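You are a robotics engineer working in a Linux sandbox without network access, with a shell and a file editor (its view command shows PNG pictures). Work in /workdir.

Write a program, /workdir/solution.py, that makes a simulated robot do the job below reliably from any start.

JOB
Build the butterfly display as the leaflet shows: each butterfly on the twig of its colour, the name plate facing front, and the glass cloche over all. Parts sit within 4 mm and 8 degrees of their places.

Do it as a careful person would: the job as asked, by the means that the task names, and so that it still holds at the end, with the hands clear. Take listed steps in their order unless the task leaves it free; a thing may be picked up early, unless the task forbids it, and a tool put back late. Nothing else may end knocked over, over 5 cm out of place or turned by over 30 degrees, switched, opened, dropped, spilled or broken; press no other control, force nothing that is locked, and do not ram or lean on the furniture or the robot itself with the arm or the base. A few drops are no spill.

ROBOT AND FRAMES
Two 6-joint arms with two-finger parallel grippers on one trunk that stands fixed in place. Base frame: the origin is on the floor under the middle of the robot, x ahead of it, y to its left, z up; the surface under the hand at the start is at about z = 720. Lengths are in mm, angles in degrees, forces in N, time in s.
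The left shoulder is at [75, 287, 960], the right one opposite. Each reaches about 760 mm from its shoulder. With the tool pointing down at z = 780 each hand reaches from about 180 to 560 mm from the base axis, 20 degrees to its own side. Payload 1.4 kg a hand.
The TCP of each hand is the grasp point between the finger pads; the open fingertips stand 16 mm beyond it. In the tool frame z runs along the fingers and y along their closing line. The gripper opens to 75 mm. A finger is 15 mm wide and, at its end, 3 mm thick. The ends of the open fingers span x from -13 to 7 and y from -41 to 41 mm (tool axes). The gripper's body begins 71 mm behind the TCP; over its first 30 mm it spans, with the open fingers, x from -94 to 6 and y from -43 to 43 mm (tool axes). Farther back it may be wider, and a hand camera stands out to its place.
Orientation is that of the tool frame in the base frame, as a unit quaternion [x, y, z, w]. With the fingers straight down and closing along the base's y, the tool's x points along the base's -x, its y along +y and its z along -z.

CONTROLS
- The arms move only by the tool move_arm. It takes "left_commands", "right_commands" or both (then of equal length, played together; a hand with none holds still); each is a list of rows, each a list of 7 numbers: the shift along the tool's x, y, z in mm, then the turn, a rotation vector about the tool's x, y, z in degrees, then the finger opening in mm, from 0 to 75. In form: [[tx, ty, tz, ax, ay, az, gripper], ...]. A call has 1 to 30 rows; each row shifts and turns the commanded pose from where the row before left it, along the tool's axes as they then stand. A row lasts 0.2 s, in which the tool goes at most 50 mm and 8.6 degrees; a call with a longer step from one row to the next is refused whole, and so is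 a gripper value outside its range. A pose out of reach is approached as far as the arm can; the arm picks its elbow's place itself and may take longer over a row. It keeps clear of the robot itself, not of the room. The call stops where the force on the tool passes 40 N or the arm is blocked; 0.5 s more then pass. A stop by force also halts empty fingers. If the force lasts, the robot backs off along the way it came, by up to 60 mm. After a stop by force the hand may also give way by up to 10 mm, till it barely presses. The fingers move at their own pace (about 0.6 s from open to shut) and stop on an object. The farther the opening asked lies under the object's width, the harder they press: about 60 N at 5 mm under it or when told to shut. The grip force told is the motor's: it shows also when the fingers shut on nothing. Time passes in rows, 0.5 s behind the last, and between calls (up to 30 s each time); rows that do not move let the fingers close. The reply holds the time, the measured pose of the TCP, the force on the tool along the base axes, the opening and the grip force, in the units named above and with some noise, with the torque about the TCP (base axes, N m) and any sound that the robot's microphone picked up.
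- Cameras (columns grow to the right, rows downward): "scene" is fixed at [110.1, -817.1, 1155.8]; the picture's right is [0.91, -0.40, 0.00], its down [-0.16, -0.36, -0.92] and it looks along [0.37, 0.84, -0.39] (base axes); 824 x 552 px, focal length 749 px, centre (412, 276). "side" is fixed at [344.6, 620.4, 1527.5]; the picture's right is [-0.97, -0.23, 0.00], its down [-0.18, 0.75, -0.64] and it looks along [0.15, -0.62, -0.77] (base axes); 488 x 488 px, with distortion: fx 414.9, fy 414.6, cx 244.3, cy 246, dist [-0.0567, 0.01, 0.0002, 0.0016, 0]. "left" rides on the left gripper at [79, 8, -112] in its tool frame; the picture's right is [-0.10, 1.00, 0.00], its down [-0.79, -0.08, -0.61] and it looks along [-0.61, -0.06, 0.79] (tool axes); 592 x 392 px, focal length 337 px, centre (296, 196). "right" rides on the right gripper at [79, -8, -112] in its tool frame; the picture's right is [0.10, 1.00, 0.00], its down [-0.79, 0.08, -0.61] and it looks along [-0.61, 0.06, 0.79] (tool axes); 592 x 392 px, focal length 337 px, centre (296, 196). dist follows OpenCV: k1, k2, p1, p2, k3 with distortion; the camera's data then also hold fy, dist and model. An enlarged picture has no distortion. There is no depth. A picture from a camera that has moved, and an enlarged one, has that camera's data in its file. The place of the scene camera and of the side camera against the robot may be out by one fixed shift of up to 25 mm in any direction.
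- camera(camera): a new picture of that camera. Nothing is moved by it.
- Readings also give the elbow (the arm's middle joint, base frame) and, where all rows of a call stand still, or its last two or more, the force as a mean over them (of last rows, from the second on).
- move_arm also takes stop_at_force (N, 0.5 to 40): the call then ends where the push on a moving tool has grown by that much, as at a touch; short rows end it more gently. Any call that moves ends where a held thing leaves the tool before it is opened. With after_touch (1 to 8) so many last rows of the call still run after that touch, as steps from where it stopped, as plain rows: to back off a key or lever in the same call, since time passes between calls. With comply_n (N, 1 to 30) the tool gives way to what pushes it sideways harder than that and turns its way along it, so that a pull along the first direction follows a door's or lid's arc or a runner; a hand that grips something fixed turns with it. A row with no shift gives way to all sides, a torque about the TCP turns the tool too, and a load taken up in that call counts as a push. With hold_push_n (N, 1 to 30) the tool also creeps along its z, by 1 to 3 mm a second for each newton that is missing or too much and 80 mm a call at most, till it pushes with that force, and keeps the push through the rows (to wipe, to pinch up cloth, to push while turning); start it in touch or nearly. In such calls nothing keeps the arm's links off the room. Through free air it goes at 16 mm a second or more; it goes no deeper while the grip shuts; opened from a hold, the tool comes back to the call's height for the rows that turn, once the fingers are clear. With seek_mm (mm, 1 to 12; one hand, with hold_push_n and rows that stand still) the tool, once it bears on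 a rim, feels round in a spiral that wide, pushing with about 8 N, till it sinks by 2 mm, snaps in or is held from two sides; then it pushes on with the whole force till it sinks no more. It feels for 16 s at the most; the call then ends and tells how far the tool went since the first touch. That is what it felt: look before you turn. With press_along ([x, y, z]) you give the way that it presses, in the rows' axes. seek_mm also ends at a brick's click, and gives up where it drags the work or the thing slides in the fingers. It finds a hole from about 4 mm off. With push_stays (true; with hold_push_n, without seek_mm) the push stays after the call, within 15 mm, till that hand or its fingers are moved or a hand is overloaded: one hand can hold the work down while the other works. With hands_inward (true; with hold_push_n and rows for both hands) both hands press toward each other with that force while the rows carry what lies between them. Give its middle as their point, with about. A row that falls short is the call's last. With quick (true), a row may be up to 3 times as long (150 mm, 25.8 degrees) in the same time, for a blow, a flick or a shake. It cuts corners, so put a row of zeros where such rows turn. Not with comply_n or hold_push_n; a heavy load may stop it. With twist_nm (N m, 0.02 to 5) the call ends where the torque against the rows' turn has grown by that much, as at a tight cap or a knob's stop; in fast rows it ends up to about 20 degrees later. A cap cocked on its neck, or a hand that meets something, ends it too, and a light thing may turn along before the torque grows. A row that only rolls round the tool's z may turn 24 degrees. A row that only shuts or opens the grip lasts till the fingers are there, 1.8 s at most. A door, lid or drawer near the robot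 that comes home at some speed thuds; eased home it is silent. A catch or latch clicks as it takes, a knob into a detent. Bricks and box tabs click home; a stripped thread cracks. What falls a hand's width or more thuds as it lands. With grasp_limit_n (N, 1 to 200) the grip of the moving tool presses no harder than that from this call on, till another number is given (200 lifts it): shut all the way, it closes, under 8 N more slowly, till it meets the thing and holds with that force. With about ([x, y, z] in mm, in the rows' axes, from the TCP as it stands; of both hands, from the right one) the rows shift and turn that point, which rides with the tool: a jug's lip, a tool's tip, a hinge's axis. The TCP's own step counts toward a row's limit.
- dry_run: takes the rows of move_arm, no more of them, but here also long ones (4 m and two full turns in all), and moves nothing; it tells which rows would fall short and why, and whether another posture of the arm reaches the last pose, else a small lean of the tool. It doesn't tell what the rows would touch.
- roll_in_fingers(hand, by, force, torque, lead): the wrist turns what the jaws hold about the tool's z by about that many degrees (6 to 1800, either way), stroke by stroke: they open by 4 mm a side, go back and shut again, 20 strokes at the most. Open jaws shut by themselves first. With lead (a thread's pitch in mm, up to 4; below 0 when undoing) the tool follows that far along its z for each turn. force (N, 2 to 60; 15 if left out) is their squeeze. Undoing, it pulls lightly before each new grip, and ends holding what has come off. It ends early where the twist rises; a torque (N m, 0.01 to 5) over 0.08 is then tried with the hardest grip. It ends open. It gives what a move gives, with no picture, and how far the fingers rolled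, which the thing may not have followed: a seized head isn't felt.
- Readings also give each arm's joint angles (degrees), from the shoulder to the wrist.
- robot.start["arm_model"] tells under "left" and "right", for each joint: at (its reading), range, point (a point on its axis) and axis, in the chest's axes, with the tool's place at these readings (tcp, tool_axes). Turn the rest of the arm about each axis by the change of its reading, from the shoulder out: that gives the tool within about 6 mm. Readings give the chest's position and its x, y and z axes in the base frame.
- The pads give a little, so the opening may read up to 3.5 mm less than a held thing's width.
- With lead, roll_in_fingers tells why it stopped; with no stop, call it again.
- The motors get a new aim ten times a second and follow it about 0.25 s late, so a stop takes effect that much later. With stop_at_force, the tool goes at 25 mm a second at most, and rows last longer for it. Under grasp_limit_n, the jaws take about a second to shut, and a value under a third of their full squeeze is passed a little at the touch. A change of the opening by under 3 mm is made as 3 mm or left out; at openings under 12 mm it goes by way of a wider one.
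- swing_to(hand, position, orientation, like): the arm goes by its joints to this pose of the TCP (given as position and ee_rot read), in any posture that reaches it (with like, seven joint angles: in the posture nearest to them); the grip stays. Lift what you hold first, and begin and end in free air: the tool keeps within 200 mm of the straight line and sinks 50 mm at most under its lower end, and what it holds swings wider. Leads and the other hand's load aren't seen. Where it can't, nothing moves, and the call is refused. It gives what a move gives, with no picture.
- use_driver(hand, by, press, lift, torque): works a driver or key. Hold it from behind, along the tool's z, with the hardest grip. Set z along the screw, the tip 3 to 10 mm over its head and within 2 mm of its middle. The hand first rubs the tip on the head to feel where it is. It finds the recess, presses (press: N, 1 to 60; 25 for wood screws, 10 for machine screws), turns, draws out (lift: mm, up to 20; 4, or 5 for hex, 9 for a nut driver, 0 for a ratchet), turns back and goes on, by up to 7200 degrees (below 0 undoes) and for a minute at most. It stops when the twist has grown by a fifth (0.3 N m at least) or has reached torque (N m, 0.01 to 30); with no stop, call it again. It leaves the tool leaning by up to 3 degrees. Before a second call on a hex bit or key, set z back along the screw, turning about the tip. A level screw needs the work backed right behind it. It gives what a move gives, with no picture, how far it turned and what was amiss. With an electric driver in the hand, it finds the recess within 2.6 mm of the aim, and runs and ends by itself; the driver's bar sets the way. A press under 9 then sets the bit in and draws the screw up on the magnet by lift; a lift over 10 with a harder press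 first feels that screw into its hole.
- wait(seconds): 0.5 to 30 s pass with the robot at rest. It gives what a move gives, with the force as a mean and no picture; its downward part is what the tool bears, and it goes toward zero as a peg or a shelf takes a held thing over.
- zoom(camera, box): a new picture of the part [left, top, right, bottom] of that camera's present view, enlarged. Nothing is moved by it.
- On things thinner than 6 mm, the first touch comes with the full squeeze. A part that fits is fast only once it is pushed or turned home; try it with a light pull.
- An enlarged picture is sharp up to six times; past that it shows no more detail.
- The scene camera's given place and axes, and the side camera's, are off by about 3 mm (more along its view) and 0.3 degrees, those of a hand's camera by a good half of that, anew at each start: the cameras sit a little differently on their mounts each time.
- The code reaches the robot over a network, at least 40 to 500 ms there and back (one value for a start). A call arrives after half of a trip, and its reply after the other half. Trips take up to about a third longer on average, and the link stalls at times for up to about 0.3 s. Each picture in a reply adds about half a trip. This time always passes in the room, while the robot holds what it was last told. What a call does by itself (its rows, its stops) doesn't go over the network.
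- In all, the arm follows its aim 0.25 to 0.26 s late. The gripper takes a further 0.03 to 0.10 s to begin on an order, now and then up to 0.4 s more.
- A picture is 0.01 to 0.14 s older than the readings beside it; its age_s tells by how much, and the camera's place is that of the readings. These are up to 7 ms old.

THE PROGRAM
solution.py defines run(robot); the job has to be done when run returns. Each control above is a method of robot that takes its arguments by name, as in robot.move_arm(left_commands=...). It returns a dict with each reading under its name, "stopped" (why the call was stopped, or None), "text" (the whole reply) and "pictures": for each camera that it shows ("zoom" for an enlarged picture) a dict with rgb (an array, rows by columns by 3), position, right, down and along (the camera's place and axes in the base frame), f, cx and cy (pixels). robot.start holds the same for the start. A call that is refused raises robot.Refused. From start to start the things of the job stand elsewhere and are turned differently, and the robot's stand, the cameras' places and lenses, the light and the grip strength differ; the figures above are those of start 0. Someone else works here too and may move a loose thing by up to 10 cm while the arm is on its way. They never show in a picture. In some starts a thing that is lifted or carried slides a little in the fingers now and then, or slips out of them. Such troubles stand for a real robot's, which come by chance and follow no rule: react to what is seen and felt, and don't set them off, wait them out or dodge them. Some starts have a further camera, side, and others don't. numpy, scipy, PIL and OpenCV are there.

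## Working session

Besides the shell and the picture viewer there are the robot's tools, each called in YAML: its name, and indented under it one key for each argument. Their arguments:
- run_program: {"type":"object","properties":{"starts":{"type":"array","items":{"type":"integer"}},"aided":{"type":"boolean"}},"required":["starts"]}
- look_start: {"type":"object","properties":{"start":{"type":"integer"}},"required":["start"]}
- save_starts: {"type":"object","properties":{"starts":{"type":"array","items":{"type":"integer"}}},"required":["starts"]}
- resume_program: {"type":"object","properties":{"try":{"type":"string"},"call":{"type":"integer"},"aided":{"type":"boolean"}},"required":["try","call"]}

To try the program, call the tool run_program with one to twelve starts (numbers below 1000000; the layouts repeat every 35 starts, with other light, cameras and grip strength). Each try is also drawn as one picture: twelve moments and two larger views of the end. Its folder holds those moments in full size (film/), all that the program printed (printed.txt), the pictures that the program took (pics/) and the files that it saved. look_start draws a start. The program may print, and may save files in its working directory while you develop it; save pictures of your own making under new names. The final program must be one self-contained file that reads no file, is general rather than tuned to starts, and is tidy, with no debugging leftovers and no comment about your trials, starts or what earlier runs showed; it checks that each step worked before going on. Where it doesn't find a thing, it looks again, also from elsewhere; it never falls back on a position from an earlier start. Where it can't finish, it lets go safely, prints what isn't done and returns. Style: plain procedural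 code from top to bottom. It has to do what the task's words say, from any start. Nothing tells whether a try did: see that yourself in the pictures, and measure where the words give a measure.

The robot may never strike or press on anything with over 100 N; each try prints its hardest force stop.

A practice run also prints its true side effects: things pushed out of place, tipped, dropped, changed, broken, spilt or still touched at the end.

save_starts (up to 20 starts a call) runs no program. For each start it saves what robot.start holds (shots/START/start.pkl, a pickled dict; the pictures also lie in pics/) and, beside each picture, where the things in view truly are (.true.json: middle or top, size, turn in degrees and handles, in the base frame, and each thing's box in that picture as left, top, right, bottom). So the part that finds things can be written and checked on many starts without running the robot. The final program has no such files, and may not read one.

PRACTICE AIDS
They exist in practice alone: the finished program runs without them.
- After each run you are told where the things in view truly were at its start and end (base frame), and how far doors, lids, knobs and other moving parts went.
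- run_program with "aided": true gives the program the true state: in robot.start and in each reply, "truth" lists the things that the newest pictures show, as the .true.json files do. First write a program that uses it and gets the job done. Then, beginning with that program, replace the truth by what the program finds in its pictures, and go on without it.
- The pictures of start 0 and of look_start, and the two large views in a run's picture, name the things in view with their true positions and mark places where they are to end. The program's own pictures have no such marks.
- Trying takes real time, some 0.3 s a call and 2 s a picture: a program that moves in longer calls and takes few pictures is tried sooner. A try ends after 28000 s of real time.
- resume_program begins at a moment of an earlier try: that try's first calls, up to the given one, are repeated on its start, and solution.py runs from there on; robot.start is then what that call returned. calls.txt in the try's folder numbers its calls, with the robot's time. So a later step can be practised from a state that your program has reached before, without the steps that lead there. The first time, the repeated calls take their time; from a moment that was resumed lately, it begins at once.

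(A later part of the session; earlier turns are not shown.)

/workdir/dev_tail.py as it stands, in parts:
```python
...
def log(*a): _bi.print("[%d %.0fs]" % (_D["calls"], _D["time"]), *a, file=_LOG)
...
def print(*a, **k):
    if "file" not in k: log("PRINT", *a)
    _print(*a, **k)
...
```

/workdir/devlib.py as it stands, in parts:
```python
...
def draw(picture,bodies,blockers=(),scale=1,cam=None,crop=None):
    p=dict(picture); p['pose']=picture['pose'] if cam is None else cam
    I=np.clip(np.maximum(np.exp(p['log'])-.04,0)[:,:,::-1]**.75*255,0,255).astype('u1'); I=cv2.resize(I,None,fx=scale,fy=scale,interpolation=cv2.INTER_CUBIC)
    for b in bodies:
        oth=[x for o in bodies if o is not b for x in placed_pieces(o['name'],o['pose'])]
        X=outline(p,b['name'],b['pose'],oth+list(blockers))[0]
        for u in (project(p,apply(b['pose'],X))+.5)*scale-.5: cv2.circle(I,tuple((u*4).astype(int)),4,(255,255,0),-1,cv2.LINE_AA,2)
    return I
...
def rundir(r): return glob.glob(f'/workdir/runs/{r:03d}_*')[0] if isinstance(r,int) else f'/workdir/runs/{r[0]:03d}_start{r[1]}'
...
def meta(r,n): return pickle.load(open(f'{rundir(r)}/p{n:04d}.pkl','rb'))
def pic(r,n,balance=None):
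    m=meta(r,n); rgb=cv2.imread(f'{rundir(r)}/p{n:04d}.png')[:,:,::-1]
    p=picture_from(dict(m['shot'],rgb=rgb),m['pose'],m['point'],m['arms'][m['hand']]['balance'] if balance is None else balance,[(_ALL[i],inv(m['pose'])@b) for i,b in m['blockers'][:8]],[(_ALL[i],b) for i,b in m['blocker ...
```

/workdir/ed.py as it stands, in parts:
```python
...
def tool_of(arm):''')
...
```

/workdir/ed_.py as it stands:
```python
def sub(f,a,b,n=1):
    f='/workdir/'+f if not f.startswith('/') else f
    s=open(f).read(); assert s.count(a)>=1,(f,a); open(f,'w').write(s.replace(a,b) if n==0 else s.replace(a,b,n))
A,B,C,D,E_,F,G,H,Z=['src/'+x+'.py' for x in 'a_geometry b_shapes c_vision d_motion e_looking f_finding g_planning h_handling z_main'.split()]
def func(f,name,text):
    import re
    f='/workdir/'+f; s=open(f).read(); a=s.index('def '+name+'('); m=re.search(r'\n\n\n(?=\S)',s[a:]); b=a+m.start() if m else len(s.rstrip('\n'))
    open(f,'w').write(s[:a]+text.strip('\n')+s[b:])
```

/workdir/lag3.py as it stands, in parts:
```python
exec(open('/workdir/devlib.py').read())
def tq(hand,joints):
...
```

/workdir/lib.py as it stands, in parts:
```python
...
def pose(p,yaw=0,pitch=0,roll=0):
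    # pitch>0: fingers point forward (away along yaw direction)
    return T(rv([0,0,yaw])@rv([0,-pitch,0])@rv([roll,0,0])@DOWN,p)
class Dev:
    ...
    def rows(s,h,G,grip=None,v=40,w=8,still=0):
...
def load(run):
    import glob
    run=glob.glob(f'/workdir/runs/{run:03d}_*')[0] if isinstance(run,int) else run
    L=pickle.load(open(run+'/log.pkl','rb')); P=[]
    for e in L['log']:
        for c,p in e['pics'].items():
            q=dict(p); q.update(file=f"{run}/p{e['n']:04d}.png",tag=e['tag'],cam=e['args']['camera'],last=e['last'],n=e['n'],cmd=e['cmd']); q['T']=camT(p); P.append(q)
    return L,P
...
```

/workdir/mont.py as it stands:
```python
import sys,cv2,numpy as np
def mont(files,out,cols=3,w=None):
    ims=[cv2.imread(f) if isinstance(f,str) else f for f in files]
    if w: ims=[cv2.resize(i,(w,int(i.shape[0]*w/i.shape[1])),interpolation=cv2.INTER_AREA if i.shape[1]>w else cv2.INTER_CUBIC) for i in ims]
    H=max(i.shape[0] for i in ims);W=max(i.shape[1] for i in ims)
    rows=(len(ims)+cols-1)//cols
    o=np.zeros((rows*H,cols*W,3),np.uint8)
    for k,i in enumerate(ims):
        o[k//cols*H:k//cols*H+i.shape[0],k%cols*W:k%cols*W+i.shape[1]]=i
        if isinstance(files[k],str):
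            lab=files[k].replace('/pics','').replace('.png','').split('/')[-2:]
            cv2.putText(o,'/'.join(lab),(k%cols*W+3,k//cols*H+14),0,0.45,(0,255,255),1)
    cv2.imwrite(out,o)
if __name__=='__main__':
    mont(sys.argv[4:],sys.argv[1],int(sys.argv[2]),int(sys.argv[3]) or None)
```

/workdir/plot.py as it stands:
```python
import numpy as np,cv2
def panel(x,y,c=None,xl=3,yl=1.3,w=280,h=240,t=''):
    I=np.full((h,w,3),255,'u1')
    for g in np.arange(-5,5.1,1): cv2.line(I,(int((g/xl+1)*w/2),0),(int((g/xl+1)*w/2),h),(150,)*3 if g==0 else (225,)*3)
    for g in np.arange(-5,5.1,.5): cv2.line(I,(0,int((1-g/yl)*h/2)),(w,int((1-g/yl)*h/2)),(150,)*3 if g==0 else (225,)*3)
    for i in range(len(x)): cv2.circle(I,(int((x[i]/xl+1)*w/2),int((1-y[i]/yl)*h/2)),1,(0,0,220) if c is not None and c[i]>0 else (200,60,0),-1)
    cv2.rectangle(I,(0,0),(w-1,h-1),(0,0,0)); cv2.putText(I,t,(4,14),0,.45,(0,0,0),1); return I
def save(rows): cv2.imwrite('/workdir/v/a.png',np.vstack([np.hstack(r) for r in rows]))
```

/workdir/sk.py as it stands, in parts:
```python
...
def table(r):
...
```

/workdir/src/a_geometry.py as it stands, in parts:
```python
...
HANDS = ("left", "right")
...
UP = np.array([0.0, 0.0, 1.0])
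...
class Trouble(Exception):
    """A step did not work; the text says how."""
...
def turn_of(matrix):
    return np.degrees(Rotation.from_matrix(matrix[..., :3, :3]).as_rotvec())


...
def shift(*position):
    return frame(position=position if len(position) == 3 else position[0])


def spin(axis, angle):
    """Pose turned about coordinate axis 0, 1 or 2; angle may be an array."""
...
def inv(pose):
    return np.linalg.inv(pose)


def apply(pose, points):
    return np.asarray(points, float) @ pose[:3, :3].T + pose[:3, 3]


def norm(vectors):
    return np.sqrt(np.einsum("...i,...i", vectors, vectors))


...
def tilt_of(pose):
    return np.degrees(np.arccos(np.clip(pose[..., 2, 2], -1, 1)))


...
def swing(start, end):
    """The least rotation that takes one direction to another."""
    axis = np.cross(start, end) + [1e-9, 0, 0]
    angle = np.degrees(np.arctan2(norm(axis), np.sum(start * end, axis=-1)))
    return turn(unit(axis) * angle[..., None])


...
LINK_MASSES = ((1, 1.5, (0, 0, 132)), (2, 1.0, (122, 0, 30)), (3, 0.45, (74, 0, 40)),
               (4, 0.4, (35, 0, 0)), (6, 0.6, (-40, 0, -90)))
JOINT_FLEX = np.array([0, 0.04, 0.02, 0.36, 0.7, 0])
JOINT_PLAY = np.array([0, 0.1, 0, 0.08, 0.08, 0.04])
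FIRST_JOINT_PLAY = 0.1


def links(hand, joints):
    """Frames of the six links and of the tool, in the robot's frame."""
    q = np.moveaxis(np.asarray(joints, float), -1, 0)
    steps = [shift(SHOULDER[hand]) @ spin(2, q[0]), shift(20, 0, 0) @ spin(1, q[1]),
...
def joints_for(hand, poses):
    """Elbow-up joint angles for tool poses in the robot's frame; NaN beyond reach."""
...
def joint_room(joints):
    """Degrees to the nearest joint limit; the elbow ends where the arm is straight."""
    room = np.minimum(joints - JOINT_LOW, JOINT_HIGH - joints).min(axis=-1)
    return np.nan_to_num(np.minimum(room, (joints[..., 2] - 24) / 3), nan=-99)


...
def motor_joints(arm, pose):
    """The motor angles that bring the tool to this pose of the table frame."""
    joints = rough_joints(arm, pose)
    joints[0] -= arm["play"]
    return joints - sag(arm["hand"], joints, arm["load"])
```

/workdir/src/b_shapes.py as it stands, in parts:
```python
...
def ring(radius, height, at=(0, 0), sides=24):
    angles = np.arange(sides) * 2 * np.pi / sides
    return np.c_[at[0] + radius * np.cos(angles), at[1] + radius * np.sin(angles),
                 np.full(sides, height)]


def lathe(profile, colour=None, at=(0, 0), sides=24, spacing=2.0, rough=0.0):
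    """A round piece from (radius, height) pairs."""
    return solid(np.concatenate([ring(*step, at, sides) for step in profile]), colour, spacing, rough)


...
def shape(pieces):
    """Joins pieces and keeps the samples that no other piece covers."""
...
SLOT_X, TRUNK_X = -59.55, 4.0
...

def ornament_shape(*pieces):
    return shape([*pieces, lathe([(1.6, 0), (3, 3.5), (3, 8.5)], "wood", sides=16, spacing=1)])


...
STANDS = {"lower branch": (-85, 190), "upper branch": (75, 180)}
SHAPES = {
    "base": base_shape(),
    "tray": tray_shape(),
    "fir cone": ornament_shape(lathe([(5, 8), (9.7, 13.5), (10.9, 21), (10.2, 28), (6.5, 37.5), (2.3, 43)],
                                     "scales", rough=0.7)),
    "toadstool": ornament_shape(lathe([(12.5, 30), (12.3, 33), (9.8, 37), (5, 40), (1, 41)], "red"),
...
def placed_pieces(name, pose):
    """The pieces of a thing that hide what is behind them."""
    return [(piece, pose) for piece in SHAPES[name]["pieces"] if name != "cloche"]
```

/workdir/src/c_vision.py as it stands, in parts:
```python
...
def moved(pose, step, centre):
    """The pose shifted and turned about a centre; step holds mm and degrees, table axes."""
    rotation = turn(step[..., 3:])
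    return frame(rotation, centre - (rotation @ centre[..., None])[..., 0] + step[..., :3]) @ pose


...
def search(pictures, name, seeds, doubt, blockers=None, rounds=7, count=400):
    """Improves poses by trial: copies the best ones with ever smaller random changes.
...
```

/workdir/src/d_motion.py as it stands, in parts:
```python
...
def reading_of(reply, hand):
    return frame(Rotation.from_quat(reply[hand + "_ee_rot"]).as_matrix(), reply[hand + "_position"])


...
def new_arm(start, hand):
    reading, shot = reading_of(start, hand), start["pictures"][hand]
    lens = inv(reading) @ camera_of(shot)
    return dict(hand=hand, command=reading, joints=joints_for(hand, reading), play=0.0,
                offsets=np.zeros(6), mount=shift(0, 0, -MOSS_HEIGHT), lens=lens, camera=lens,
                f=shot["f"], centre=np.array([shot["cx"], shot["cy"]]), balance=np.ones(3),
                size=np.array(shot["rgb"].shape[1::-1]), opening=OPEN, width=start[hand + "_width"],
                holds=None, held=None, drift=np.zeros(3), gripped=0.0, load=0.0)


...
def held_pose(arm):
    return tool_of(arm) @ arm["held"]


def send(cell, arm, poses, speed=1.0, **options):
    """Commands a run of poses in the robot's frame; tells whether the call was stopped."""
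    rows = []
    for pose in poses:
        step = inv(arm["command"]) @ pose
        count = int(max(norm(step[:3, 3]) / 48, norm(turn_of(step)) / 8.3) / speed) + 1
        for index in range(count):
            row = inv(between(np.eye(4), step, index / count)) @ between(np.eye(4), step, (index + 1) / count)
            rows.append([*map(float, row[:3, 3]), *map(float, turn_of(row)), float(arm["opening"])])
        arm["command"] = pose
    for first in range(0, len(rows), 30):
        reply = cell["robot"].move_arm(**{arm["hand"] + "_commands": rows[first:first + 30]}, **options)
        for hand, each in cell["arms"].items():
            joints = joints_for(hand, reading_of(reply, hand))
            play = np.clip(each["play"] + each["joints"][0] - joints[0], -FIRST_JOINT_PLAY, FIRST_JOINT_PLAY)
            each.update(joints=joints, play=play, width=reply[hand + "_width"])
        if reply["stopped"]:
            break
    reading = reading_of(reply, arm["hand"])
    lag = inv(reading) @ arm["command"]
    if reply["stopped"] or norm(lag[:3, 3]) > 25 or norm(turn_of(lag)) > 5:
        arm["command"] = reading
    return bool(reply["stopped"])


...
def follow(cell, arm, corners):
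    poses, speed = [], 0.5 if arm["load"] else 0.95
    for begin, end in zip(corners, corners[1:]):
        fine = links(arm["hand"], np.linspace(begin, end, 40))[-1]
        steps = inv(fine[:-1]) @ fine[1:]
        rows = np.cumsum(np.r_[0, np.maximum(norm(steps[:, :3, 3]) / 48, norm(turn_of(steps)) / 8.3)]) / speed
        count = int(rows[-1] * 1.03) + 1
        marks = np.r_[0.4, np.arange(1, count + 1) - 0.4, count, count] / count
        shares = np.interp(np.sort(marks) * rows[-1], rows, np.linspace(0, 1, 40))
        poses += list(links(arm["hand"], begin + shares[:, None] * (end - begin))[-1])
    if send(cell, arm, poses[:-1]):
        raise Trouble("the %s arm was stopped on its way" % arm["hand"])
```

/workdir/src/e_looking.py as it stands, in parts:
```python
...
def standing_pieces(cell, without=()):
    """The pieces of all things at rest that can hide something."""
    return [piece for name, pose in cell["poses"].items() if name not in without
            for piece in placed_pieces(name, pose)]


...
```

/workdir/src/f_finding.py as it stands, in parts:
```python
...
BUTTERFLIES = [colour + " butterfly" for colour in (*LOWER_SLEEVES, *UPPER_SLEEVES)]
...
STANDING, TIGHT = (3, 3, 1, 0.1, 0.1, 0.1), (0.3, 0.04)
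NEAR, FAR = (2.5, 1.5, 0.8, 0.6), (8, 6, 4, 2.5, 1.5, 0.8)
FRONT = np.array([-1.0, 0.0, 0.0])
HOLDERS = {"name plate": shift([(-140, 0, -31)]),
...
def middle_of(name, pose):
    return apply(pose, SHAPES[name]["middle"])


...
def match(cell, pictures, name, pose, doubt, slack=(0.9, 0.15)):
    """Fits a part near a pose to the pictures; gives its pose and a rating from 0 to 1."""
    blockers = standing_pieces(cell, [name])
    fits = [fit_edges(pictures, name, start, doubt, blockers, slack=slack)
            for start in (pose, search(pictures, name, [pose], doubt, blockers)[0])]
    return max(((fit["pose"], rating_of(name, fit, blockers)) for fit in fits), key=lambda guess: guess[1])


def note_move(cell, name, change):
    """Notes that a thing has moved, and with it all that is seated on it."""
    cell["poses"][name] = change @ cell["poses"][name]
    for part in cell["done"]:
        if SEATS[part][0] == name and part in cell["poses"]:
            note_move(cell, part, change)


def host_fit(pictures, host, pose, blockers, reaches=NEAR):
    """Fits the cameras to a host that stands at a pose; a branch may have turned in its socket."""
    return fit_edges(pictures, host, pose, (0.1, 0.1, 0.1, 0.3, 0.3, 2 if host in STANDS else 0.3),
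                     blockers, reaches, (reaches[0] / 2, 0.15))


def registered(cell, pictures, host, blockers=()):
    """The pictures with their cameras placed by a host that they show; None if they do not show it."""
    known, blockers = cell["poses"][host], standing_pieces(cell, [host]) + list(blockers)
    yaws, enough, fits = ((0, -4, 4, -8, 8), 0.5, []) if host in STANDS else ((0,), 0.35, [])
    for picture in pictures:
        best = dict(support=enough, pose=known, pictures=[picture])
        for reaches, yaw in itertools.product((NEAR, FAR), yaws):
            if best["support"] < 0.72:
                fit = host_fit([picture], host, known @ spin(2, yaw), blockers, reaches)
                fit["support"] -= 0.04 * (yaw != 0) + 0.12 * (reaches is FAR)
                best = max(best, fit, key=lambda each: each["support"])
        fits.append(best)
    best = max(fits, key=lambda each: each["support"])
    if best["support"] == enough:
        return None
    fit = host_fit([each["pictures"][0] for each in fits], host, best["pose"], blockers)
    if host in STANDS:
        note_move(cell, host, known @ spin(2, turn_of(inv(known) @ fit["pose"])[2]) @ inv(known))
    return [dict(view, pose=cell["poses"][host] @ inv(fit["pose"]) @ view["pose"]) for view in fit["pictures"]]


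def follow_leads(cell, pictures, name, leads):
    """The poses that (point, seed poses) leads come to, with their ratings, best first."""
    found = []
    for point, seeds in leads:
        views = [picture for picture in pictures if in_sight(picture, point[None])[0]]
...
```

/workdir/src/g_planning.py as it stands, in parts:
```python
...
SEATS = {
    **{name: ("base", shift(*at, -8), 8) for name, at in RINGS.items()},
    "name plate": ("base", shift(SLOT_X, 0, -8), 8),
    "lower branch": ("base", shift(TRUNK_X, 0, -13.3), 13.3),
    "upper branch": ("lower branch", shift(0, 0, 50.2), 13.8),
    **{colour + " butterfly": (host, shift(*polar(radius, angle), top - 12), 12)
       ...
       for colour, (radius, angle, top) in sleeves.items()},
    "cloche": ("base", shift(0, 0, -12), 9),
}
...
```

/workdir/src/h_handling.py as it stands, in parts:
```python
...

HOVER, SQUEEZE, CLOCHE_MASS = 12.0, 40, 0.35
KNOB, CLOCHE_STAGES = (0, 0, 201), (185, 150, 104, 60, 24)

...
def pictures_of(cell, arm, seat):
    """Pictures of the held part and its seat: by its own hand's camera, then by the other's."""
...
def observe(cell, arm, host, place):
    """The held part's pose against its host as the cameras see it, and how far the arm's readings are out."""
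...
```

View /workdir/v/a.png

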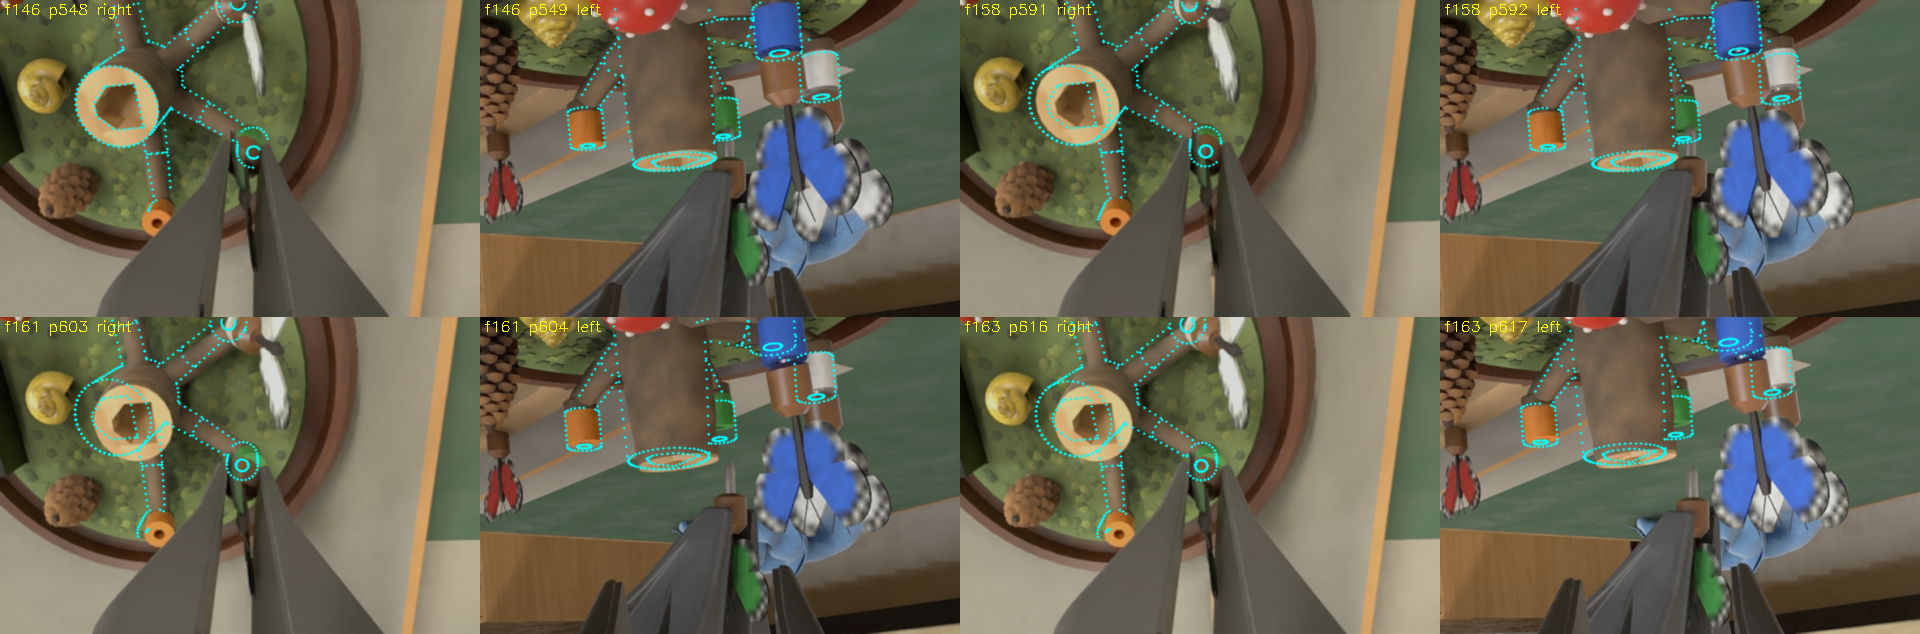

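```bash
cd /workdir && cat > lag4.py <<'EOF'
exec(open('/workdir/sk.py').read().split("if __name__")[0])
import plot
D=[]
for st in (0,2,7,15,18):
    r=(20,st); T={t['call']:t for t in table(r)}; L=pickle.load(open(rundir(r)+'/log.pkl','rb'))
    for hand in HANDS:
        prev=None
        for call,h,k,rep,c in L['moves']:
            if h!=hand or (call in T and T[call]['name']=='cloche') or (st==7 and call>870): continue
            j=joints_for(h,reading_of(rep,h)); jc=joints_for(h,c); rows=k[h+'_commands']
            if prev is not None:
                d=c[:3,3]-prev[2][:3,3]
                free=(call in T and T[call]['off'][2]>T[call]['entry']+0.5 and (call-1 not in T or T[call-1]['off'][2]>T[call]['entry']+0.5)) or rows[0][6]>1
                if norm(d)<15 and norm(d)>0.01 and free: D.append(np.r_[jc-prev[1],j-prev[0],prev[3],prev[1]-prev[0],len(rows),norm(d),st,j])
                prev=j,jc,c,jc-prev[1]
            else: prev=j,jc,c,0*j
D=np.array(D); D=D[np.isfinite(D).all(1)]; np.save('v/lag.npy',D); print(len(D))
dc,dq,pc=D[:,:6],D[:,6:12],D[:,12:18]
plot.save([[plot.panel(dc[:,k],dq[:,k],pc[:,k]>0,xl=1.3,w=420,h=420,t='j%d moved vs commanded (red: last move +)'%(k+1)) for k in ks] for ks in ((0,1,2),(3,4,5))])
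EOF
python3 lag4.py
```

```text
1380
```

View /workdir/v/a.png

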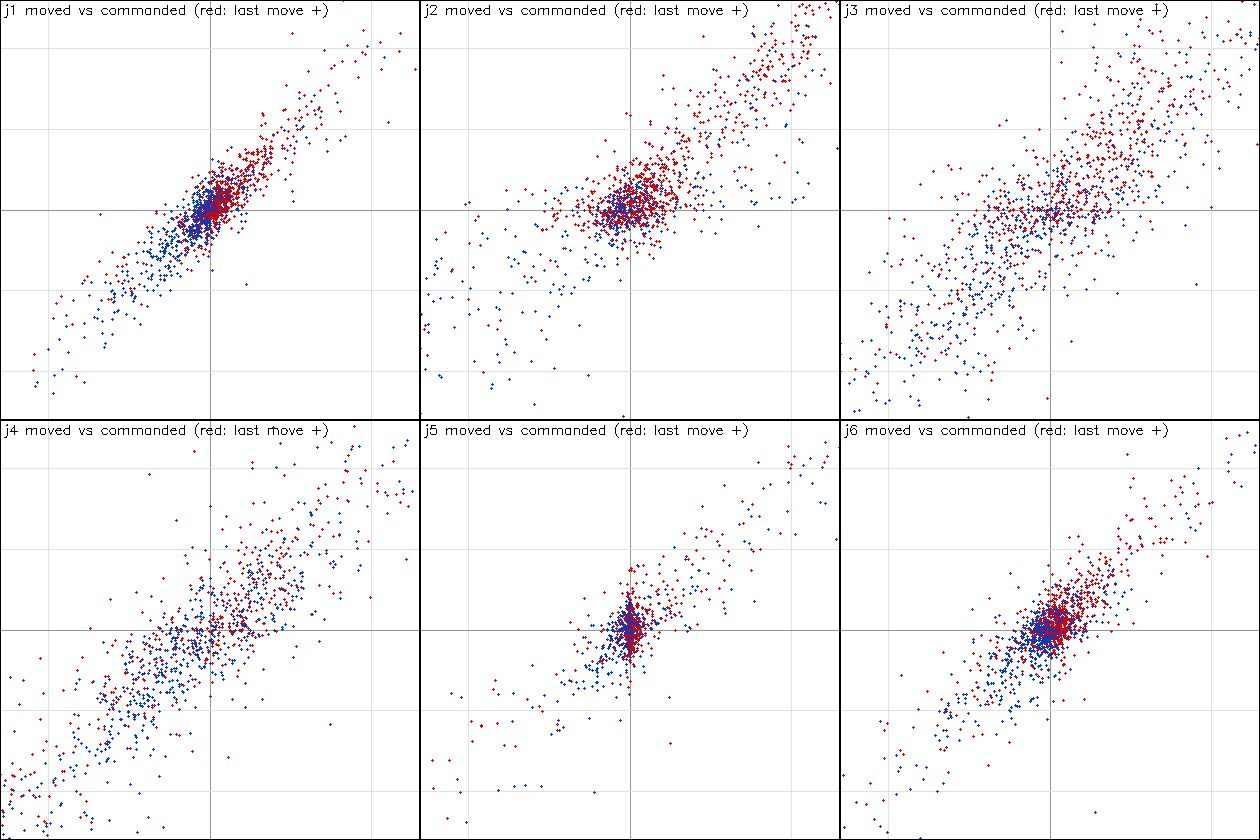

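```bash
cd /workdir && cat > lag6.py <<'EOF'
exec(open('/workdir/sk.py').read().split("if __name__")[0])
from scipy.optimize import least_squares as LS
if not os.path.exists('v/seq.pkl'):
    S=[]
    for st in (0,2,7,15,18):
        r=(20,st); T={t['call']:t for t in table(r)}; L=pickle.load(open(rundir(r)+'/log.pkl','rb'))
        for hand in HANDS:
            prev=None; D=[]
            for call,h,k,rep,c in L['moves']:
                if h!=hand: continue
                if (st==7 and call>875) or (st==2 and call>1090): break
                j=joints_for(h,reading_of(rep,h)); jc=joints_for(h,c); rows=k[h+'_commands']
                if not np.isfinite(jc).all(): jc=j
                if prev is not None:
                    d=c[:3,3]-prev[2][:3,3]
                    free=(call in T and T[call]['off'][2]>T[call]['entry']+0.5 and (call-1 not in T or T[call-1]['off'][2]>T[call]['entry']+0.5)) or (rows[0][6]>1 and prev[3]>1)
                    foot=lambda q:(spin(2,-j[0])@links(h,q)[-1]@[0,0,28,1])[:3]
                    J=np.array([foot(j+e*.01)-foot(j) for e in np.eye(6)]).T*100
                    D.append(np.r_[jc-prev[1],j-prev[0],prev[1]-prev[0],free and .01<norm(d)<15,norm(d),d[2],st,J.ravel()])
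                prev=j,jc,c,rows[0][6]
            S.append(np.array(D))
    pickle.dump(S,open('v/seq.pkl','wb'))
D=np.concatenate(pickle.load(open('v/seq.pkl','rb'))); ok=D[:,18]>0; J=D[:,22:].reshape(-1,3,6)
def sim(p,k):
    b,dl,g,a=p; s=0; out=np.zeros(len(D))
    for i,(dc,dq,l0) in enumerate(D[:,[k,6+k,12+k]]):
        ds=(b*np.sign(dc)-s)*(1-np.exp(-abs(dc)/dl)); out[i]=dq-(dc-ds+a*l0); s=np.clip(s+ds-g*out[i]*(abs(dc)<3),-1.5*abs(b),1.5*abs(b))
    return out
E=[];E2=[]
for k in range(6):
    f=LS(lambda p:sim(p,k)[ok],[.2,.5,.2,0.],bounds=([-1,.02,-1,-1],[2,9,1,1]),loss='soft_l1',f_scale=.2); E.append(sim(f.x,k))
    f2=LS(lambda p:sim([*p,0,0],k)[ok],[.2,.5],bounds=([-1,.02],[2,9]),loss='soft_l1',f_scale=.2); E2.append(sim([*f2.x,0,0],k))
    print(k+1,f.x,f2.x,'sd %.3f -> %.3f / %.3f'%((D[ok,6+k]-D[ok,k]).std(),E[-1][ok].std(),E2[-1][ok].std()))
for nm,e in (('raw',D[:,6:12]-D[:,:6]),('full',np.array(E).T),('dahl',np.array(E2).T)):
    c=(J@e[...,None])[...,0]
    print(nm,[(c[m].mean(0).round(2),c[m].std(0).round(2)) for m in (ok&(D[:,19]<2),ok&(D[:,19]>2)&(D[:,19]<5),ok&(D[:,19]>5)&(D[:,20]<-4))])
EOF
python3 lag6.py | sed 's/array//g'
```

```text
1 [0.11 0.3  0.29 0.07] [0.11 0.3 ] sd 0.129 -> 0.115 / 0.120
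2 [0.33 0.49 0.27 0.05] [0.33 0.46] sd 0.470 -> 0.408 / 0.413
3 [0.19 0.36 0.4  0.03] [0.14 0.29] sd 0.411 -> 0.374 / 0.392
4 [0.11 0.26 0.24 0.06] [0.1  0.23] sd 0.440 -> 0.411 / 0.427
5 [0.17 0.35 0.33 0.05] [0.17 0.37] sd 0.146 -> 0.119 / 0.123
6 [0.12 0.26 0.49 0.05] [0.12 0.25] sd 0.177 -> 0.155 / 0.162
raw [(([-0.  , -0.02, -0.11]), ([0.96, 0.93, 1.55])), (([ 0.12, -0.04,  0.08]), ([1.16, 0.86, 1.92])), (([-0.01,  0.02,  0.43]), ([1.33, 1.15, 3.52]))]
full [(([ 0.1 , -0.01,  0.16]), ([0.91, 0.88, 1.33])), (([ 0.14, -0.05,  0.06]), ([1.05, 0.73, 1.34])), (([-0.22, -0.07, -0.45]), ([1.22, 1.07, 3.36]))]
dahl [(([0.07, 0.  , 0.08]), ([0.9 , 0.92, 1.36])), (([ 0.09, -0.04,  0.05]), ([1.04, 0.77, 1.35])), (([-0.24, -0.02, -0.44]), ([1.2 , 1.09, 3.35]))]
```

```bash
cd /workdir && cat > lag7.py <<'EOF'
exec(open('/workdir/lag6.py').read().split("def sim")[0])
def sim(p,k):
    b,kap=p; s=0; out=np.zeros(len(D))
    for i,(dc,dq,l0) in enumerate(D[:,[k,6+k,12+k]]):
        ds=min(max(s+kap*dc,-b),b)-s; out[i]=dq-(dc-ds); s+=ds
    return out
E=[]
for k in range(6):
    f=LS(lambda p:sim(p,k)[ok],[.2,.5],bounds=([0,0],[2,1]),loss='cauchy',f_scale=.2); E.append(sim(f.x,k)); print(k+1,f.x)
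mad=lambda x:(1.48*np.median(abs(x),axis=0)).round(2)
for nm,e in (('raw',D[:,6:12]-D[:,:6]),('play',np.array(E).T)):
    c=(J@e[...,None])[...,0]
    print(nm,[(m.sum(),mad(c[m])) for m in (ok&(D[:,19]<2),ok&(D[:,19]>2)&(D[:,19]<5),ok&(D[:,19]>5)&(D[:,20]<-4))])
    for st in (0,2,7,15,18): print('  ',st,mad(c[ok&(D[:,21]==st)&(D[:,19]<5)]))
EOF
python3 lag7.py | sed 's/array//g'
```

```text
1 [0.1  0.44]
2 [0.32 0.85]
3 [0.14 0.56]
4 [0.1  0.45]
5 [0.15 0.53]
6 [0.1  0.55]
raw [(np.int64(531), ([0.74, 0.59, 1.05])), (np.int64(364), ([1.05, 0.63, 1.75])), (np.int64(353), ([1.1 , 0.83, 1.63]))]
   0 [0.91 0.84 1.38]
   2 [0.76 0.59 1.31]
   7 [0.94 0.54 1.08]
   15 [0.75 0.51 1.  ]
   18 [0.76 0.64 1.34]
play [(np.int64(531), ([0.59, 0.58, 0.79])), (np.int64(364), ([0.83, 0.59, 1.11])), (np.int64(353), ([0.97, 0.71, 1.33]))]
   0 [0.8  0.78 1.09]
   2 [0.62 0.53 0.81]
   7 [0.78 0.51 0.79]
   15 [0.68 0.48 0.69]
   18 [0.62 0.56 0.99]
```

```bash
cd /workdir && cp -r src src_020
cat > e1.py <<'EOF'
from ed_ import *
func(A,'sag','''
def torques_of(hand, joints, masses):
    """The torques in N m that (link, kg, place) masses put on the joints."""
    frames = links(hand, joints)
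    torques = np.zeros(np.shape(joints))
    for link, mass, middle in masses:
        place = frames[link] @ np.r_[middle, 1]
        for joint, axis in enumerate((2, 1, 1, 1, 2, 0)[:link + 1]):
            arm, way = place - frames[joint][..., 3], frames[joint][..., axis]
            lever = arm[..., 0] * way[..., 1] - arm[..., 1] * way[..., 0]
            torques[..., joint] += lever * mass * 0.00981
    return torques


def sag(hand, joints, load):
    """How far the links hang below the motors' angles under their weight and a load (kg)."""
    torques = torques_of(hand, joints, LINK_MASSES + ((6, load, (0, 0, 0)),))
    return JOINT_FLEX * torques + JOINT_PLAY * np.tanh(torques / 0.05)


def give(arm, joints):
    """How far the soft motors yield to the arm's load."""
    return MOTOR_GIVE * torques_of(arm["hand"], joints, [(6, arm["load"], (0, 0, 9))])
''')
sub(A,'FIRST_JOINT_PLAY = 0.1\n','''FIRST_JOINT_PLAY = 0.1
MOTOR_GIVE = np.array([0, 0.72, 0.72, 5.7, 5.7, 0])
# how far friction holds each motor back, and how fast that builds up when the joint turns round
FRICTION_LAG = np.array([0.1, 0.32, 0.14, 0.1, 0.15, 0.1])
FRICTION_RATE = np.array([0.8, 3.5, 1.2, 0.8, 1.1, 1.1])
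''')
sub(D,'gripped=0.0, load=0.0)','gripped=0.0, load=0.0,\n                friction=np.zeros(6), lead=np.zeros(6))')
sub(D,'''    for first in range(0, len(rows), 30):
''','''    fell_short = False
    for first in range(0, len(rows), 30):
''')
sub(D,'''        if reply["stopped"]:
            break
    reading = reading_of(reply, arm["hand"])
    lag = inv(reading) @ arm["command"]
    if reply["stopped"] or norm(lag[:3, 3]) > 25 or norm(turn_of(lag)) > 5:
        arm["command"] = reading
''','''        fell_short = fell_short or "out of reach" in reply["text"]
        if reply["stopped"]:
            break
    reached = links(arm["hand"], arm["joints"] + arm["lead"])[-1]
    lag = inv(reached) @ arm["command"]
    if reply["stopped"] or (fell_short and (norm(lag[:3, 3]) > 10 or norm(turn_of(lag)) > 2)):
        arm["command"] = reached
''')
func(D,'nudge','''
def update_lead(arm, way, goal):
    """Notes how far the command has to be ahead of joints that have come this way to a goal."""
    arm["friction"] = np.clip(arm["friction"] + FRICTION_RATE * way, -FRICTION_LAG, FRICTION_LAG)
    arm["lead"] = arm["friction"] - give(arm, goal)


def nudge(cell, arm, pose, share=1.0, speed=0.5):
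    """Moves straight by a share of the way from where the tool is to a pose."""
    way = share * (motor_joints(arm, pose) - arm["joints"])
    joints = joints_for(arm["hand"], arm["command"]) - arm["lead"] + way
    if not joint_room(joints) > -3:
        raise Trouble("a pose is out of the %s arm's reach" % arm["hand"])
    update_lead(arm, way, joints)
    return send(cell, arm, [links(arm["hand"], joints + arm["lead"])[-1]], speed)
''')
sub(D,'''        poses += list(links(arm["hand"], begin + shares[:, None] * (end - begin))[-1])
''','''        joints = begin + shares[:, None] * (end - begin)
        update_lead(arm, end - begin, end)
        poses += list(links(arm["hand"], joints + arm["friction"] - give(arm, joints))[-1])
''')
# shapes and seats
sub(B,'''def ornament_shape(*pieces):
    return shape([*pieces, lathe([(1.6, 0), (3, 3.5), (3, 8.5)], "wood", sides=16, spacing=1)])''','''def ornament_shape(*pieces):
    return shape([*pieces, lathe([(1.6, 0), (3, 3.5), (3, 9.5)], "wood", sides=16, spacing=1)])''')
sub(B,'''lathe([(5, 8), (9.7, 13.5), (10.9, 21), (10.2, 28), (6.5, 37.5), (2.3, 43)],
                                     "scales", rough=0.7)),''','''lathe([(4, 9.3), (8.2, 12.3), (10.3, 17), (10.7, 22), (9.9, 28), (6.9, 36.5),
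                                      (2.6, 43)], "scales", rough=1.0)),''')
sub(G,'shift(*at, -8), 8)','shift(*at, -8.7), 8.7)')
sub(G,'shift(SLOT_X, 0, -8), 8)','shift(SLOT_X, 0, -9), 9)')
sub(G,'shift(0, 0, -12), 9)','shift(0, 0, -8.3), 7)')
sub(H,'12.0, 40, 0.35','12.0, 40, 0.54')
EOF
python3 e1.py; cat > bo.py <<'EOF'
# bo.py run/start ... : replays observe on logged pictures; deviation of the in-hand foot from each grip's median
exec(open('/workdir/devlib.py').read())
import re
_fe=fit_edges; LAST={}
def fit_edges(pictures,name,*a,**k):
    r=_fe(pictures,name,*a,**k); LAST.setdefault(name,[]).append(r); return r
only=os.environ.get('N'); out=[]; FITS={}
for a in sys.argv[1:]:
    r=tuple(map(int,a.split('/'))); L=open(rundir(r)+'/log.txt').read().split('\n'); ep=0; rec=[]
    for i,l in enumerate(L):
        if ' take width' in l: ep+=1
        m=re.search(r'registered #\d+ \[(.*?)\] ([a-z ]+?) (s\d|NONE)',l)
        if not m: continue
        j=i+1
        while ' match ' in L[j]: j+=1
        if ' observe ' not in L[j]: continue
        ns=list(map(int,m[1].split(','))); host=m[2]; M=meta(r,ns[-1]); arm=M['arms'][meta(r,ns[0])['hand']]; name=arm['holds']
        if only and not re.search(only,name+' '+str(ns[-1])): continue
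        cell=dict(arms=M['arms'],poses=M['poses'],done=[n for n,p in M['poses'].items() if n in SEATS and norm(p[:2,3])<80])
        pics=[pic(r,n) for n in ns]; pictures_of=lambda *a:pics; LAST.clear(); t=time.time()
        try: pose,drift=observe(cell,arm,host,SEATS[name][1])
        except Trouble as e: print(a,ns[-1],name,'TROUBLE',e); continue
        f=[f for f in LAST[name] if np.allclose(f['pose'],pose)][0]
        FITS[r,ns[-1]]=(ns,[dict(name=name,pose=pose),dict(name=host,pose=cell['poses'][host])],[p['pose'] for p in f['pictures']])
        rec.append((ep,name,ns[-1],inv(shift(drift)@tool_of(arm))@pose,f['support'],LAST[host][-1]['support'],tilt_of(cell['poses'][host]),time.time()-t,(inv(cell['poses'][host]@SEATS[name][1])@pose)[:3,3]))
    for e in sorted({x[0] for x in rec}):
        R=[x for x in rec if x[0]==e]; feet=np.array([x[3][:3,3] for x in R]); d=norm(feet-np.median(feet,axis=0))
        out+=[(x[1].split()[-1],dd,x[4],x[7]) for x,dd in zip(R,d)]
        bad=[f'{x[2]}:{dd:.1f} s{x[4]:.2f} h{x[5]:.2f} t{x[6]:.0f}'+(f' {x[8].round(1)}' if only else '') for x,dd in zip(R,d) if dd>2 or x[6]>2 or x[5]<.55 or os.environ.get('V')]
        if bad: print(a,R[0][1][:6],len(R),'|',' | '.join(bad))
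for k in sorted({o[0] for o in out}):
    X=np.array([o[1:] for o in out if o[0]==k]); print(k,len(X),'dev',np.percentile(X[:,0],[50,80,95]).round(2),'>2: %d'%(X[:,0]>2).sum(),'sup',np.percentile(X[:,1],[2,10,50]).round(2),'t%.1f'%X[:,2].mean())
pickle.dump(FITS,open('v/bo.pkl','wb'))
EOF
cat > sb.py <<'EOF'
# sb.py run/start:pic ... : draws the fits of the last bo.py
exec(open('/workdir/devlib.py').read())
F=pickle.load(open('v/bo.pkl','rb')); W=int(os.environ.get('W',480)); COLS=int(os.environ.get('C',4)); ims=[]
for a in sys.argv[1:]:
    r,n=a.split(':'); r=tuple(map(int,r.split('/'))); ns,bodies,cams=F[r,int(n)]
    for n,cam in zip(ns,cams):
        I=cv2.resize(draw(pic(r,n),[] if os.environ.get('RAW') else bodies,(),1,cam),(W,W*392//592),interpolation=cv2.INTER_AREA if W<592 else cv2.INTER_CUBIC); cv2.putText(I,f'{r[1]} p{n}',(4,14),0,.5,(0,255,255),1); ims.append(I)
while len(ims)%COLS: ims.append(ims[0]*0)
cv2.imwrite('/workdir/v/a.png',np.vstack([np.hstack(ims[i:i+COLS]) for i in range(0,len(ims),COLS)]))
EOF
time python3 bo.py 20/2 20/7 20/15 | cut -c1-400
```

```text
20/2 597 green butterfly TROUBLE the lower branch is not seen where it was
20/2 604 green butterfly TROUBLE the lower branch is not seen where it was
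20/2 611 green butterfly TROUBLE the lower branch is not seen where it was
20/2 617 green butterfly TROUBLE the lower branch is not seen where it was
20/2 toadst 6 | 184:1.3 s0.54 h0.50 t0 | 190:0.1 s0.47 h0.45 t0 | 194:0.7 s0.43 h0.43 t0 | 198:2.4 s0.46 h0.39 t0 | 201:1.5 s0.47 h0.47 t0 | 206:0.2 s0.49 h0.46 t0
20/2 toadst 5 | 255:3.9 s0.73 h0.85 t0
20/2 green  14 | 533:3.6 s0.68 h0.83 t0 | 539:2.9 s0.72 h0.80 t0 | 549:3.9 s0.69 h0.73 t0 | 568:4.1 s0.66 h0.81 t0 | 580:3.8 s0.70 h0.80 t0 | 592:3.4 s0.73 h0.58 t0 | 623:2.2 s0.71 h0.58 t0 | 629:2.2 s0.78 h0.65 t0 | 633:2.2 s0.79 h0.60 t0 | 636:2.2 s0.77 h0.67 t0
20/2 cloche 35 | 1109:13.4 s0.60 h0.64 t0 | 1117:13.3 s0.55 h0.56 t0 | 1127:10.8 s0.53 h0.68 t0 | 1135:11.0 s0.53 h0.70 t0 | 1146:11.7 s0.58 h0.77 t0 | 1155:11.4 s0.64 h0.71 t0 | 1164:12.2 s0.60 h0.52 t0 | 1175:12.3 s0.75 h0.55 t0 | 1182:12.2 s0.80 h0.54 t0 | 1194:5.0 s0.48 h0.68 t0 | 1202:4.9 s0.45 h0.55 t0 | 1218:1.0 s0.57 h0.53 t0 | 1228:2.2 s0.50 h0.62 t0 | 1259:2.4 s0.56 h0.42 t0 | 1266:1.6 s
20/7 snail 14 | 224:14.5 s0.66 h0.96 t0 | 228:7.7 s0.58 h0.95 t0
20/7 orange 4 | 555:2.9 s0.62 h0.77 t0
20/7 red bu 7 | 826:0.6 s0.62 h0.42 t0
20/7 cloche 31 | 896:17.7 s0.65 h0.70 t0 | 902:16.2 s0.53 h0.66 t0 | 913:16.2 s0.59 h0.74 t0 | 926:16.7 s0.63 h0.83 t0 | 936:17.1 s0.68 h0.58 t0 | 944:17.0 s0.66 h0.63 t0 | 955:17.2 s0.61 h0.44 t0 | 963:17.0 s0.78 h0.51 t0 | 970:17.1 s0.78 h0.52 t0 | 982:3.9 s0.46 h0.72 t0 | 1019:2.1 s0.56 h0.68 t0 | 1041:0.7 s0.66 h0.50 t0 | 1048:0.2 s0.74 h0.53 t0 | 1055:0.4 s0.71 h0.54 t0 | 1066:13.5 s0.58 h0.4
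20/15 520 green butterfly TROUBLE the lower branch is not seen where it was
20/15 fir co 2 | 97:0.5 s0.77 h0.54 t0
20/15 snail 8 | 236:4.4 s0.44 h0.96 t0 | 246:2.6 s0.54 h0.90 t0
20/15 fir co 26 | 647:3.8 s0.65 h0.78 t0 | 729:2.5 s0.62 h0.80 t0 | 733:3.3 s0.61 h0.84 t0 | 742:4.0 s0.51 h0.83 t0 | 749:2.2 s0.72 h0.87 t0 | 754:3.5 s0.66 h0.64 t0 | 762:2.3 s0.61 h0.80 t0 | 779:6.0 s0.70 h0.72 t0
branch 23 dev [0.4  0.59 0.74] >2: 0 sup [0.68 0.7  0.79] t0.3
butterfly 127 dev [0.58 1.1  2.68] >2: 11 sup [0.61 0.65 0.78] t0.4
cloche 66 dev [12.2  14.49 17.06] >2: 53 sup [0.47 0.53 0.61] t0.4
cone 51 dev [1.01 1.8  3.66] >2: 8 sup [0.56 0.62 0.74] t0.2
plate 13 dev [0.42 0.62 0.69] >2: 0 sup [0.75 0.77 0.84] t0.1
snail 26 dev [0.6  1.49 6.88] >2: 4 sup [0.49 0.6  0.76] t0.3
toadstool 21 dev [0.69 1.35 2.36] >2: 2 sup [0.44 0.47 0.73] t0.2
real	2m2.937s
user	2m5.578s
sys	0m2.025s
```

```bash
cd /workdir && cat > e2.py <<'EOF'
from ed_ import *
func(H,'observe','''
def fit_held(cell, pictures, name, start):
    """Fits a held part near a pose; the farther off a fit lies, the better its outline has to match."""
    doubt = np.array(HELD_DOUBTS.get(name, (2, 2, 2, 4, 4, 4)))
    blockers, top = standing_pieces(cell), apply(start, 1.4 * SHAPES[name]["middle"])

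    def merit(fit):
        change = inv(start) @ fit["pose"]
        return fit["support"] - 0.012 * np.sqrt(norm(change[:3, 3]) + tilt_of(change))

    rocks = np.zeros((1, 6)) if name == "cloche" else np.r_[np.zeros((1, 6)), 4 * np.eye(6)[3:5], -4 * np.eye(6)[3:5]]
    best = max((fit_edges(pictures, name, pose, doubt, blockers, slack=TIGHT) for pose in moved(start, rocks, top)),
               key=merit)
    for widening in (1, 2, 3, 4):
        if widening == 1 or best["support"] < (0.45 if name == "cloche" else 0.62):
            pose = search(pictures, name, [start], widening * doubt, blockers)[0]
            fit = fit_edges(pictures, name, pose, doubt, blockers, slack=TIGHT)
            best = fit if merit(fit) > merit(best) + 0.05 * (widening > 1) else best
    return best


def observe(cell, arm, host, place):
    """The held part's pose against its host as the cameras see it, and how far the arm's readings are out."""
    name, read = arm["holds"], held_pose(arm)
    taken = pictures_of(cell, arm, cell["poses"][host] @ place)
    pictures = registered(cell, taken, host, placed_pieces(name, read))
    if not pictures and host != "tray":
        raise Trouble("the %s is not seen where it was" % host)
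    pictures = pictures or taken
    drift = apply(pictures[0]["pose"] @ inv(taken[0]["pose"]), read[:3, 3]) - read[:3, 3]
    for picture in pictures[1:]:
        picture["other_arm"] = [(piece, shift(drift) @ pose) for piece, pose in picture["other_arm"]]
    fit = fit_held(cell, pictures, name, shift(drift - arm["drift"]) @ read)
    if fit["support"] < 0.33:
        raise Trouble("it does not sit in the fingers as expected")
    return fit["pose"], drift
''')
sub(H,'KNOB, CLOCHE_STAGES','HELD_DOUBTS = {"cloche": (3, 3, 3, 1.5, 1.5, 0.1), **dict.fromkeys(BUTTERFLIES, (2, 2, 2, 4, 4, 0.2))}\nKNOB, CLOCHE_STAGES')
func(F,'host_fit','''
def host_fit(pictures, host, pose, blockers, reaches=NEAR):
    """Fits the cameras to a host that stands at a pose; a branch may have turned and tipped in its socket."""
    return fit_edges(pictures, host, pose, (0.1, 2 if host in STANDS else 0.3), blockers, reaches,
                     (reaches[0] / 2, 0.15))


def host_starts(host, pose):
    """The poses from which a host is sought, the likeliest first."""
    if host not in STANDS:
        return [pose]
    pivot = apply(pose, PIVOT)
    upright = moved(pose, np.r_[0, 0, 0, turn_of(swing(pose[:3, 2], UP))], pivot)
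    turns = np.r_[np.outer((0, -4, 4, -8, 8), UP), ring(4, 0, sides=6)]
    return [pose, *moved(upright, np.c_[0 * turns, turns], pivot)]
''')
func(F,'registered','''
def registered(cell, pictures, host, blockers=()):
    """The pictures with their cameras placed by a host that they show; None if they do not show it."""
    known, blockers = cell["poses"][host], standing_pieces(cell, [host]) + list(blockers)
    enough, fits = 0.35 if host == "base" else 0.5, []
    for picture in pictures:
        best = dict(support=enough, pose=known, pictures=[picture])
        for reaches, start in itertools.product((NEAR, FAR), host_starts(host, known)):
            if best["support"] < 0.72:
                fit = host_fit([picture], host, start, blockers, reaches)
                fit["support"] -= 0.04 * (start is not known) + 0.12 * (reaches is FAR)
                best = max(best, fit, key=lambda each: each["support"])
        fits.append(best)
    if all(each["support"] == enough for each in fits):
        return None
    joint = []
    for pose in (each["pose"] for each in fits if each["support"] > enough):
        views = [dict(each["pictures"][0], pose=shift(middle_of(host, pose) - middle_of(host, each["pose"]))
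                      @ each["pictures"][0]["pose"]) for each in fits]
        joint.append(host_fit(views, host, pose, blockers))
    fit = max(joint, key=lambda each: each["support"])
    if host in STANDS:
        note_move(cell, host, shift(apply(known, PIVOT) - apply(fit["pose"], PIVOT)) @ fit["pose"] @ inv(known))
    return [dict(view, pose=cell["poses"][host] @ inv(fit["pose"]) @ view["pose"]) for view in fit["pictures"]]
''')
sub(F,'FRONT = np.array([-1.0, 0.0, 0.0])','FRONT, PIVOT = np.array([-1.0, 0.0, 0.0]), (0, 0, 9)')
EOF
python3 e2.py; sed -i "s/LAST\[host\]\[-1\]\['support'\]/max(x['support'] for x in LAST[host] if len(x['pictures'])>1) if len(LAST[host][-1]['pictures'])>1 else 0/" bo.py; time N='^[^c]' python3 bo.py 20/2 20/7 20/15 | cut -c1-400
```

```text
20/2 toadst 6 | 184:0.2 s0.72 h0.00 t0 [-91.1  67.   -9.4] | 190:0.3 s0.68 h0.00 t0 [-87.5  64.   -8.8] | 194:0.5 s0.74 h0.00 t0 [-88.1  67.  -13.6] | 198:0.2 s0.69 h0.00 t0 [-88.3  66.6 -16.2] | 201:1.9 s0.55 h0.50 t0 [-88.9  64.9 -12.6] | 206:0.5 s0.76 h0.00 t0 [-88.   67.3 -14.8]
20/2 white  4 | 497:1.4 s0.84 h0.83 t3 [-0.7 -0.8  0.2]
20/2 green  18 | 539:4.6 s0.72 h0.80 t1 [-1.6 -0.8 12.8] | 549:4.2 s0.70 h0.82 t5 [-3.   0.9 11.7] | 592:5.0 s0.72 h0.79 t5 [-0.2 -0.3 11.6] | 597:1.5 s0.78 h0.79 t9 [-1.   5.3 11.2] | 604:2.2 s0.80 h0.80 t7 [-3.5  7.4 25.8] | 611:1.5 s0.79 h0.79 t7 [-3.6  9.4 28.4] | 617:1.3 s0.81 h0.77 t7 [-3.2  9.4 28.8] | 623:2.4 s0.73 h0.65 t0 [-137.3 -282.   -44.5] | 629:2.7 s0.78 h0.66 t0 [-135.  -280.5  -4
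20/2 red bu 4 | 1011:0.1 s0.67 h0.70 t4 [ 0.3 -0.4 -0.7]
20/7 snail 14 | 228:3.2 s0.79 h0.95 t0 [-1.9  1.4  0.9]
20/7 orange 4 | 555:4.0 s0.68 h0.79 t0 [ 0.1 -3.8  5. ]
20/7 yellow 5 | 707:0.5 s0.71 h0.84 t3 [-0.3 -0.7  0.2]
20/7 red bu 7 | 826:0.5 s0.69 h0.72 t8 [ 3.3  1.3 11.5]
20/15 fir co 2 | 97:1.5 s0.78 h0.54 t0 [-91.  171.   -4.7]
20/15 green  8 | 520:0.3 s0.76 h0.83 t7 [ 1.3  0.9 11.4]
20/15 orange 7 | 577:2.4 s0.65 h0.79 t1 [-1.3 -1.1  7.6]
20/15 fir co 26 | 677:2.1 s0.71 h0.83 t0 [ 2.2 -1.   9.8] | 733:3.8 s0.60 h0.86 t0 [ 3.6 -2.4 12.7] | 754:3.5 s0.65 h0.64 t0 [ 2.4 -4.   3.6]
branch 23 dev [0.36 0.54 0.77] >2: 0 sup [0.7 0.7 0.8] t0.5
butterfly 132 dev [0.64 1.32 2.28] >2: 8 sup [0.63 0.68 0.79] t0.4
cone 51 dev [0.79 1.5  2.  ] >2: 3 sup [0.6  0.65 0.76] t0.2
plate 13 dev [0.44 0.65 1.48] >2: 0 sup [0.73 0.75 0.84] t0.2
snail 26 dev [0.61 1.34 1.68] >2: 1 sup [0.64 0.65 0.78] t0.2
toadstool 21 dev [0.37 0.76 1.8 ] >2: 0 sup [0.58 0.68 0.76] t0.2
real	1m29.665s
user	1m31.475s
sys	0m0.876s
```

```bash
cd /workdir && python3 sb.py 20/2:539 20/2:592 20/7:555 20/15:733 20/15:754 20/7:228
```

```text
(no output)
```

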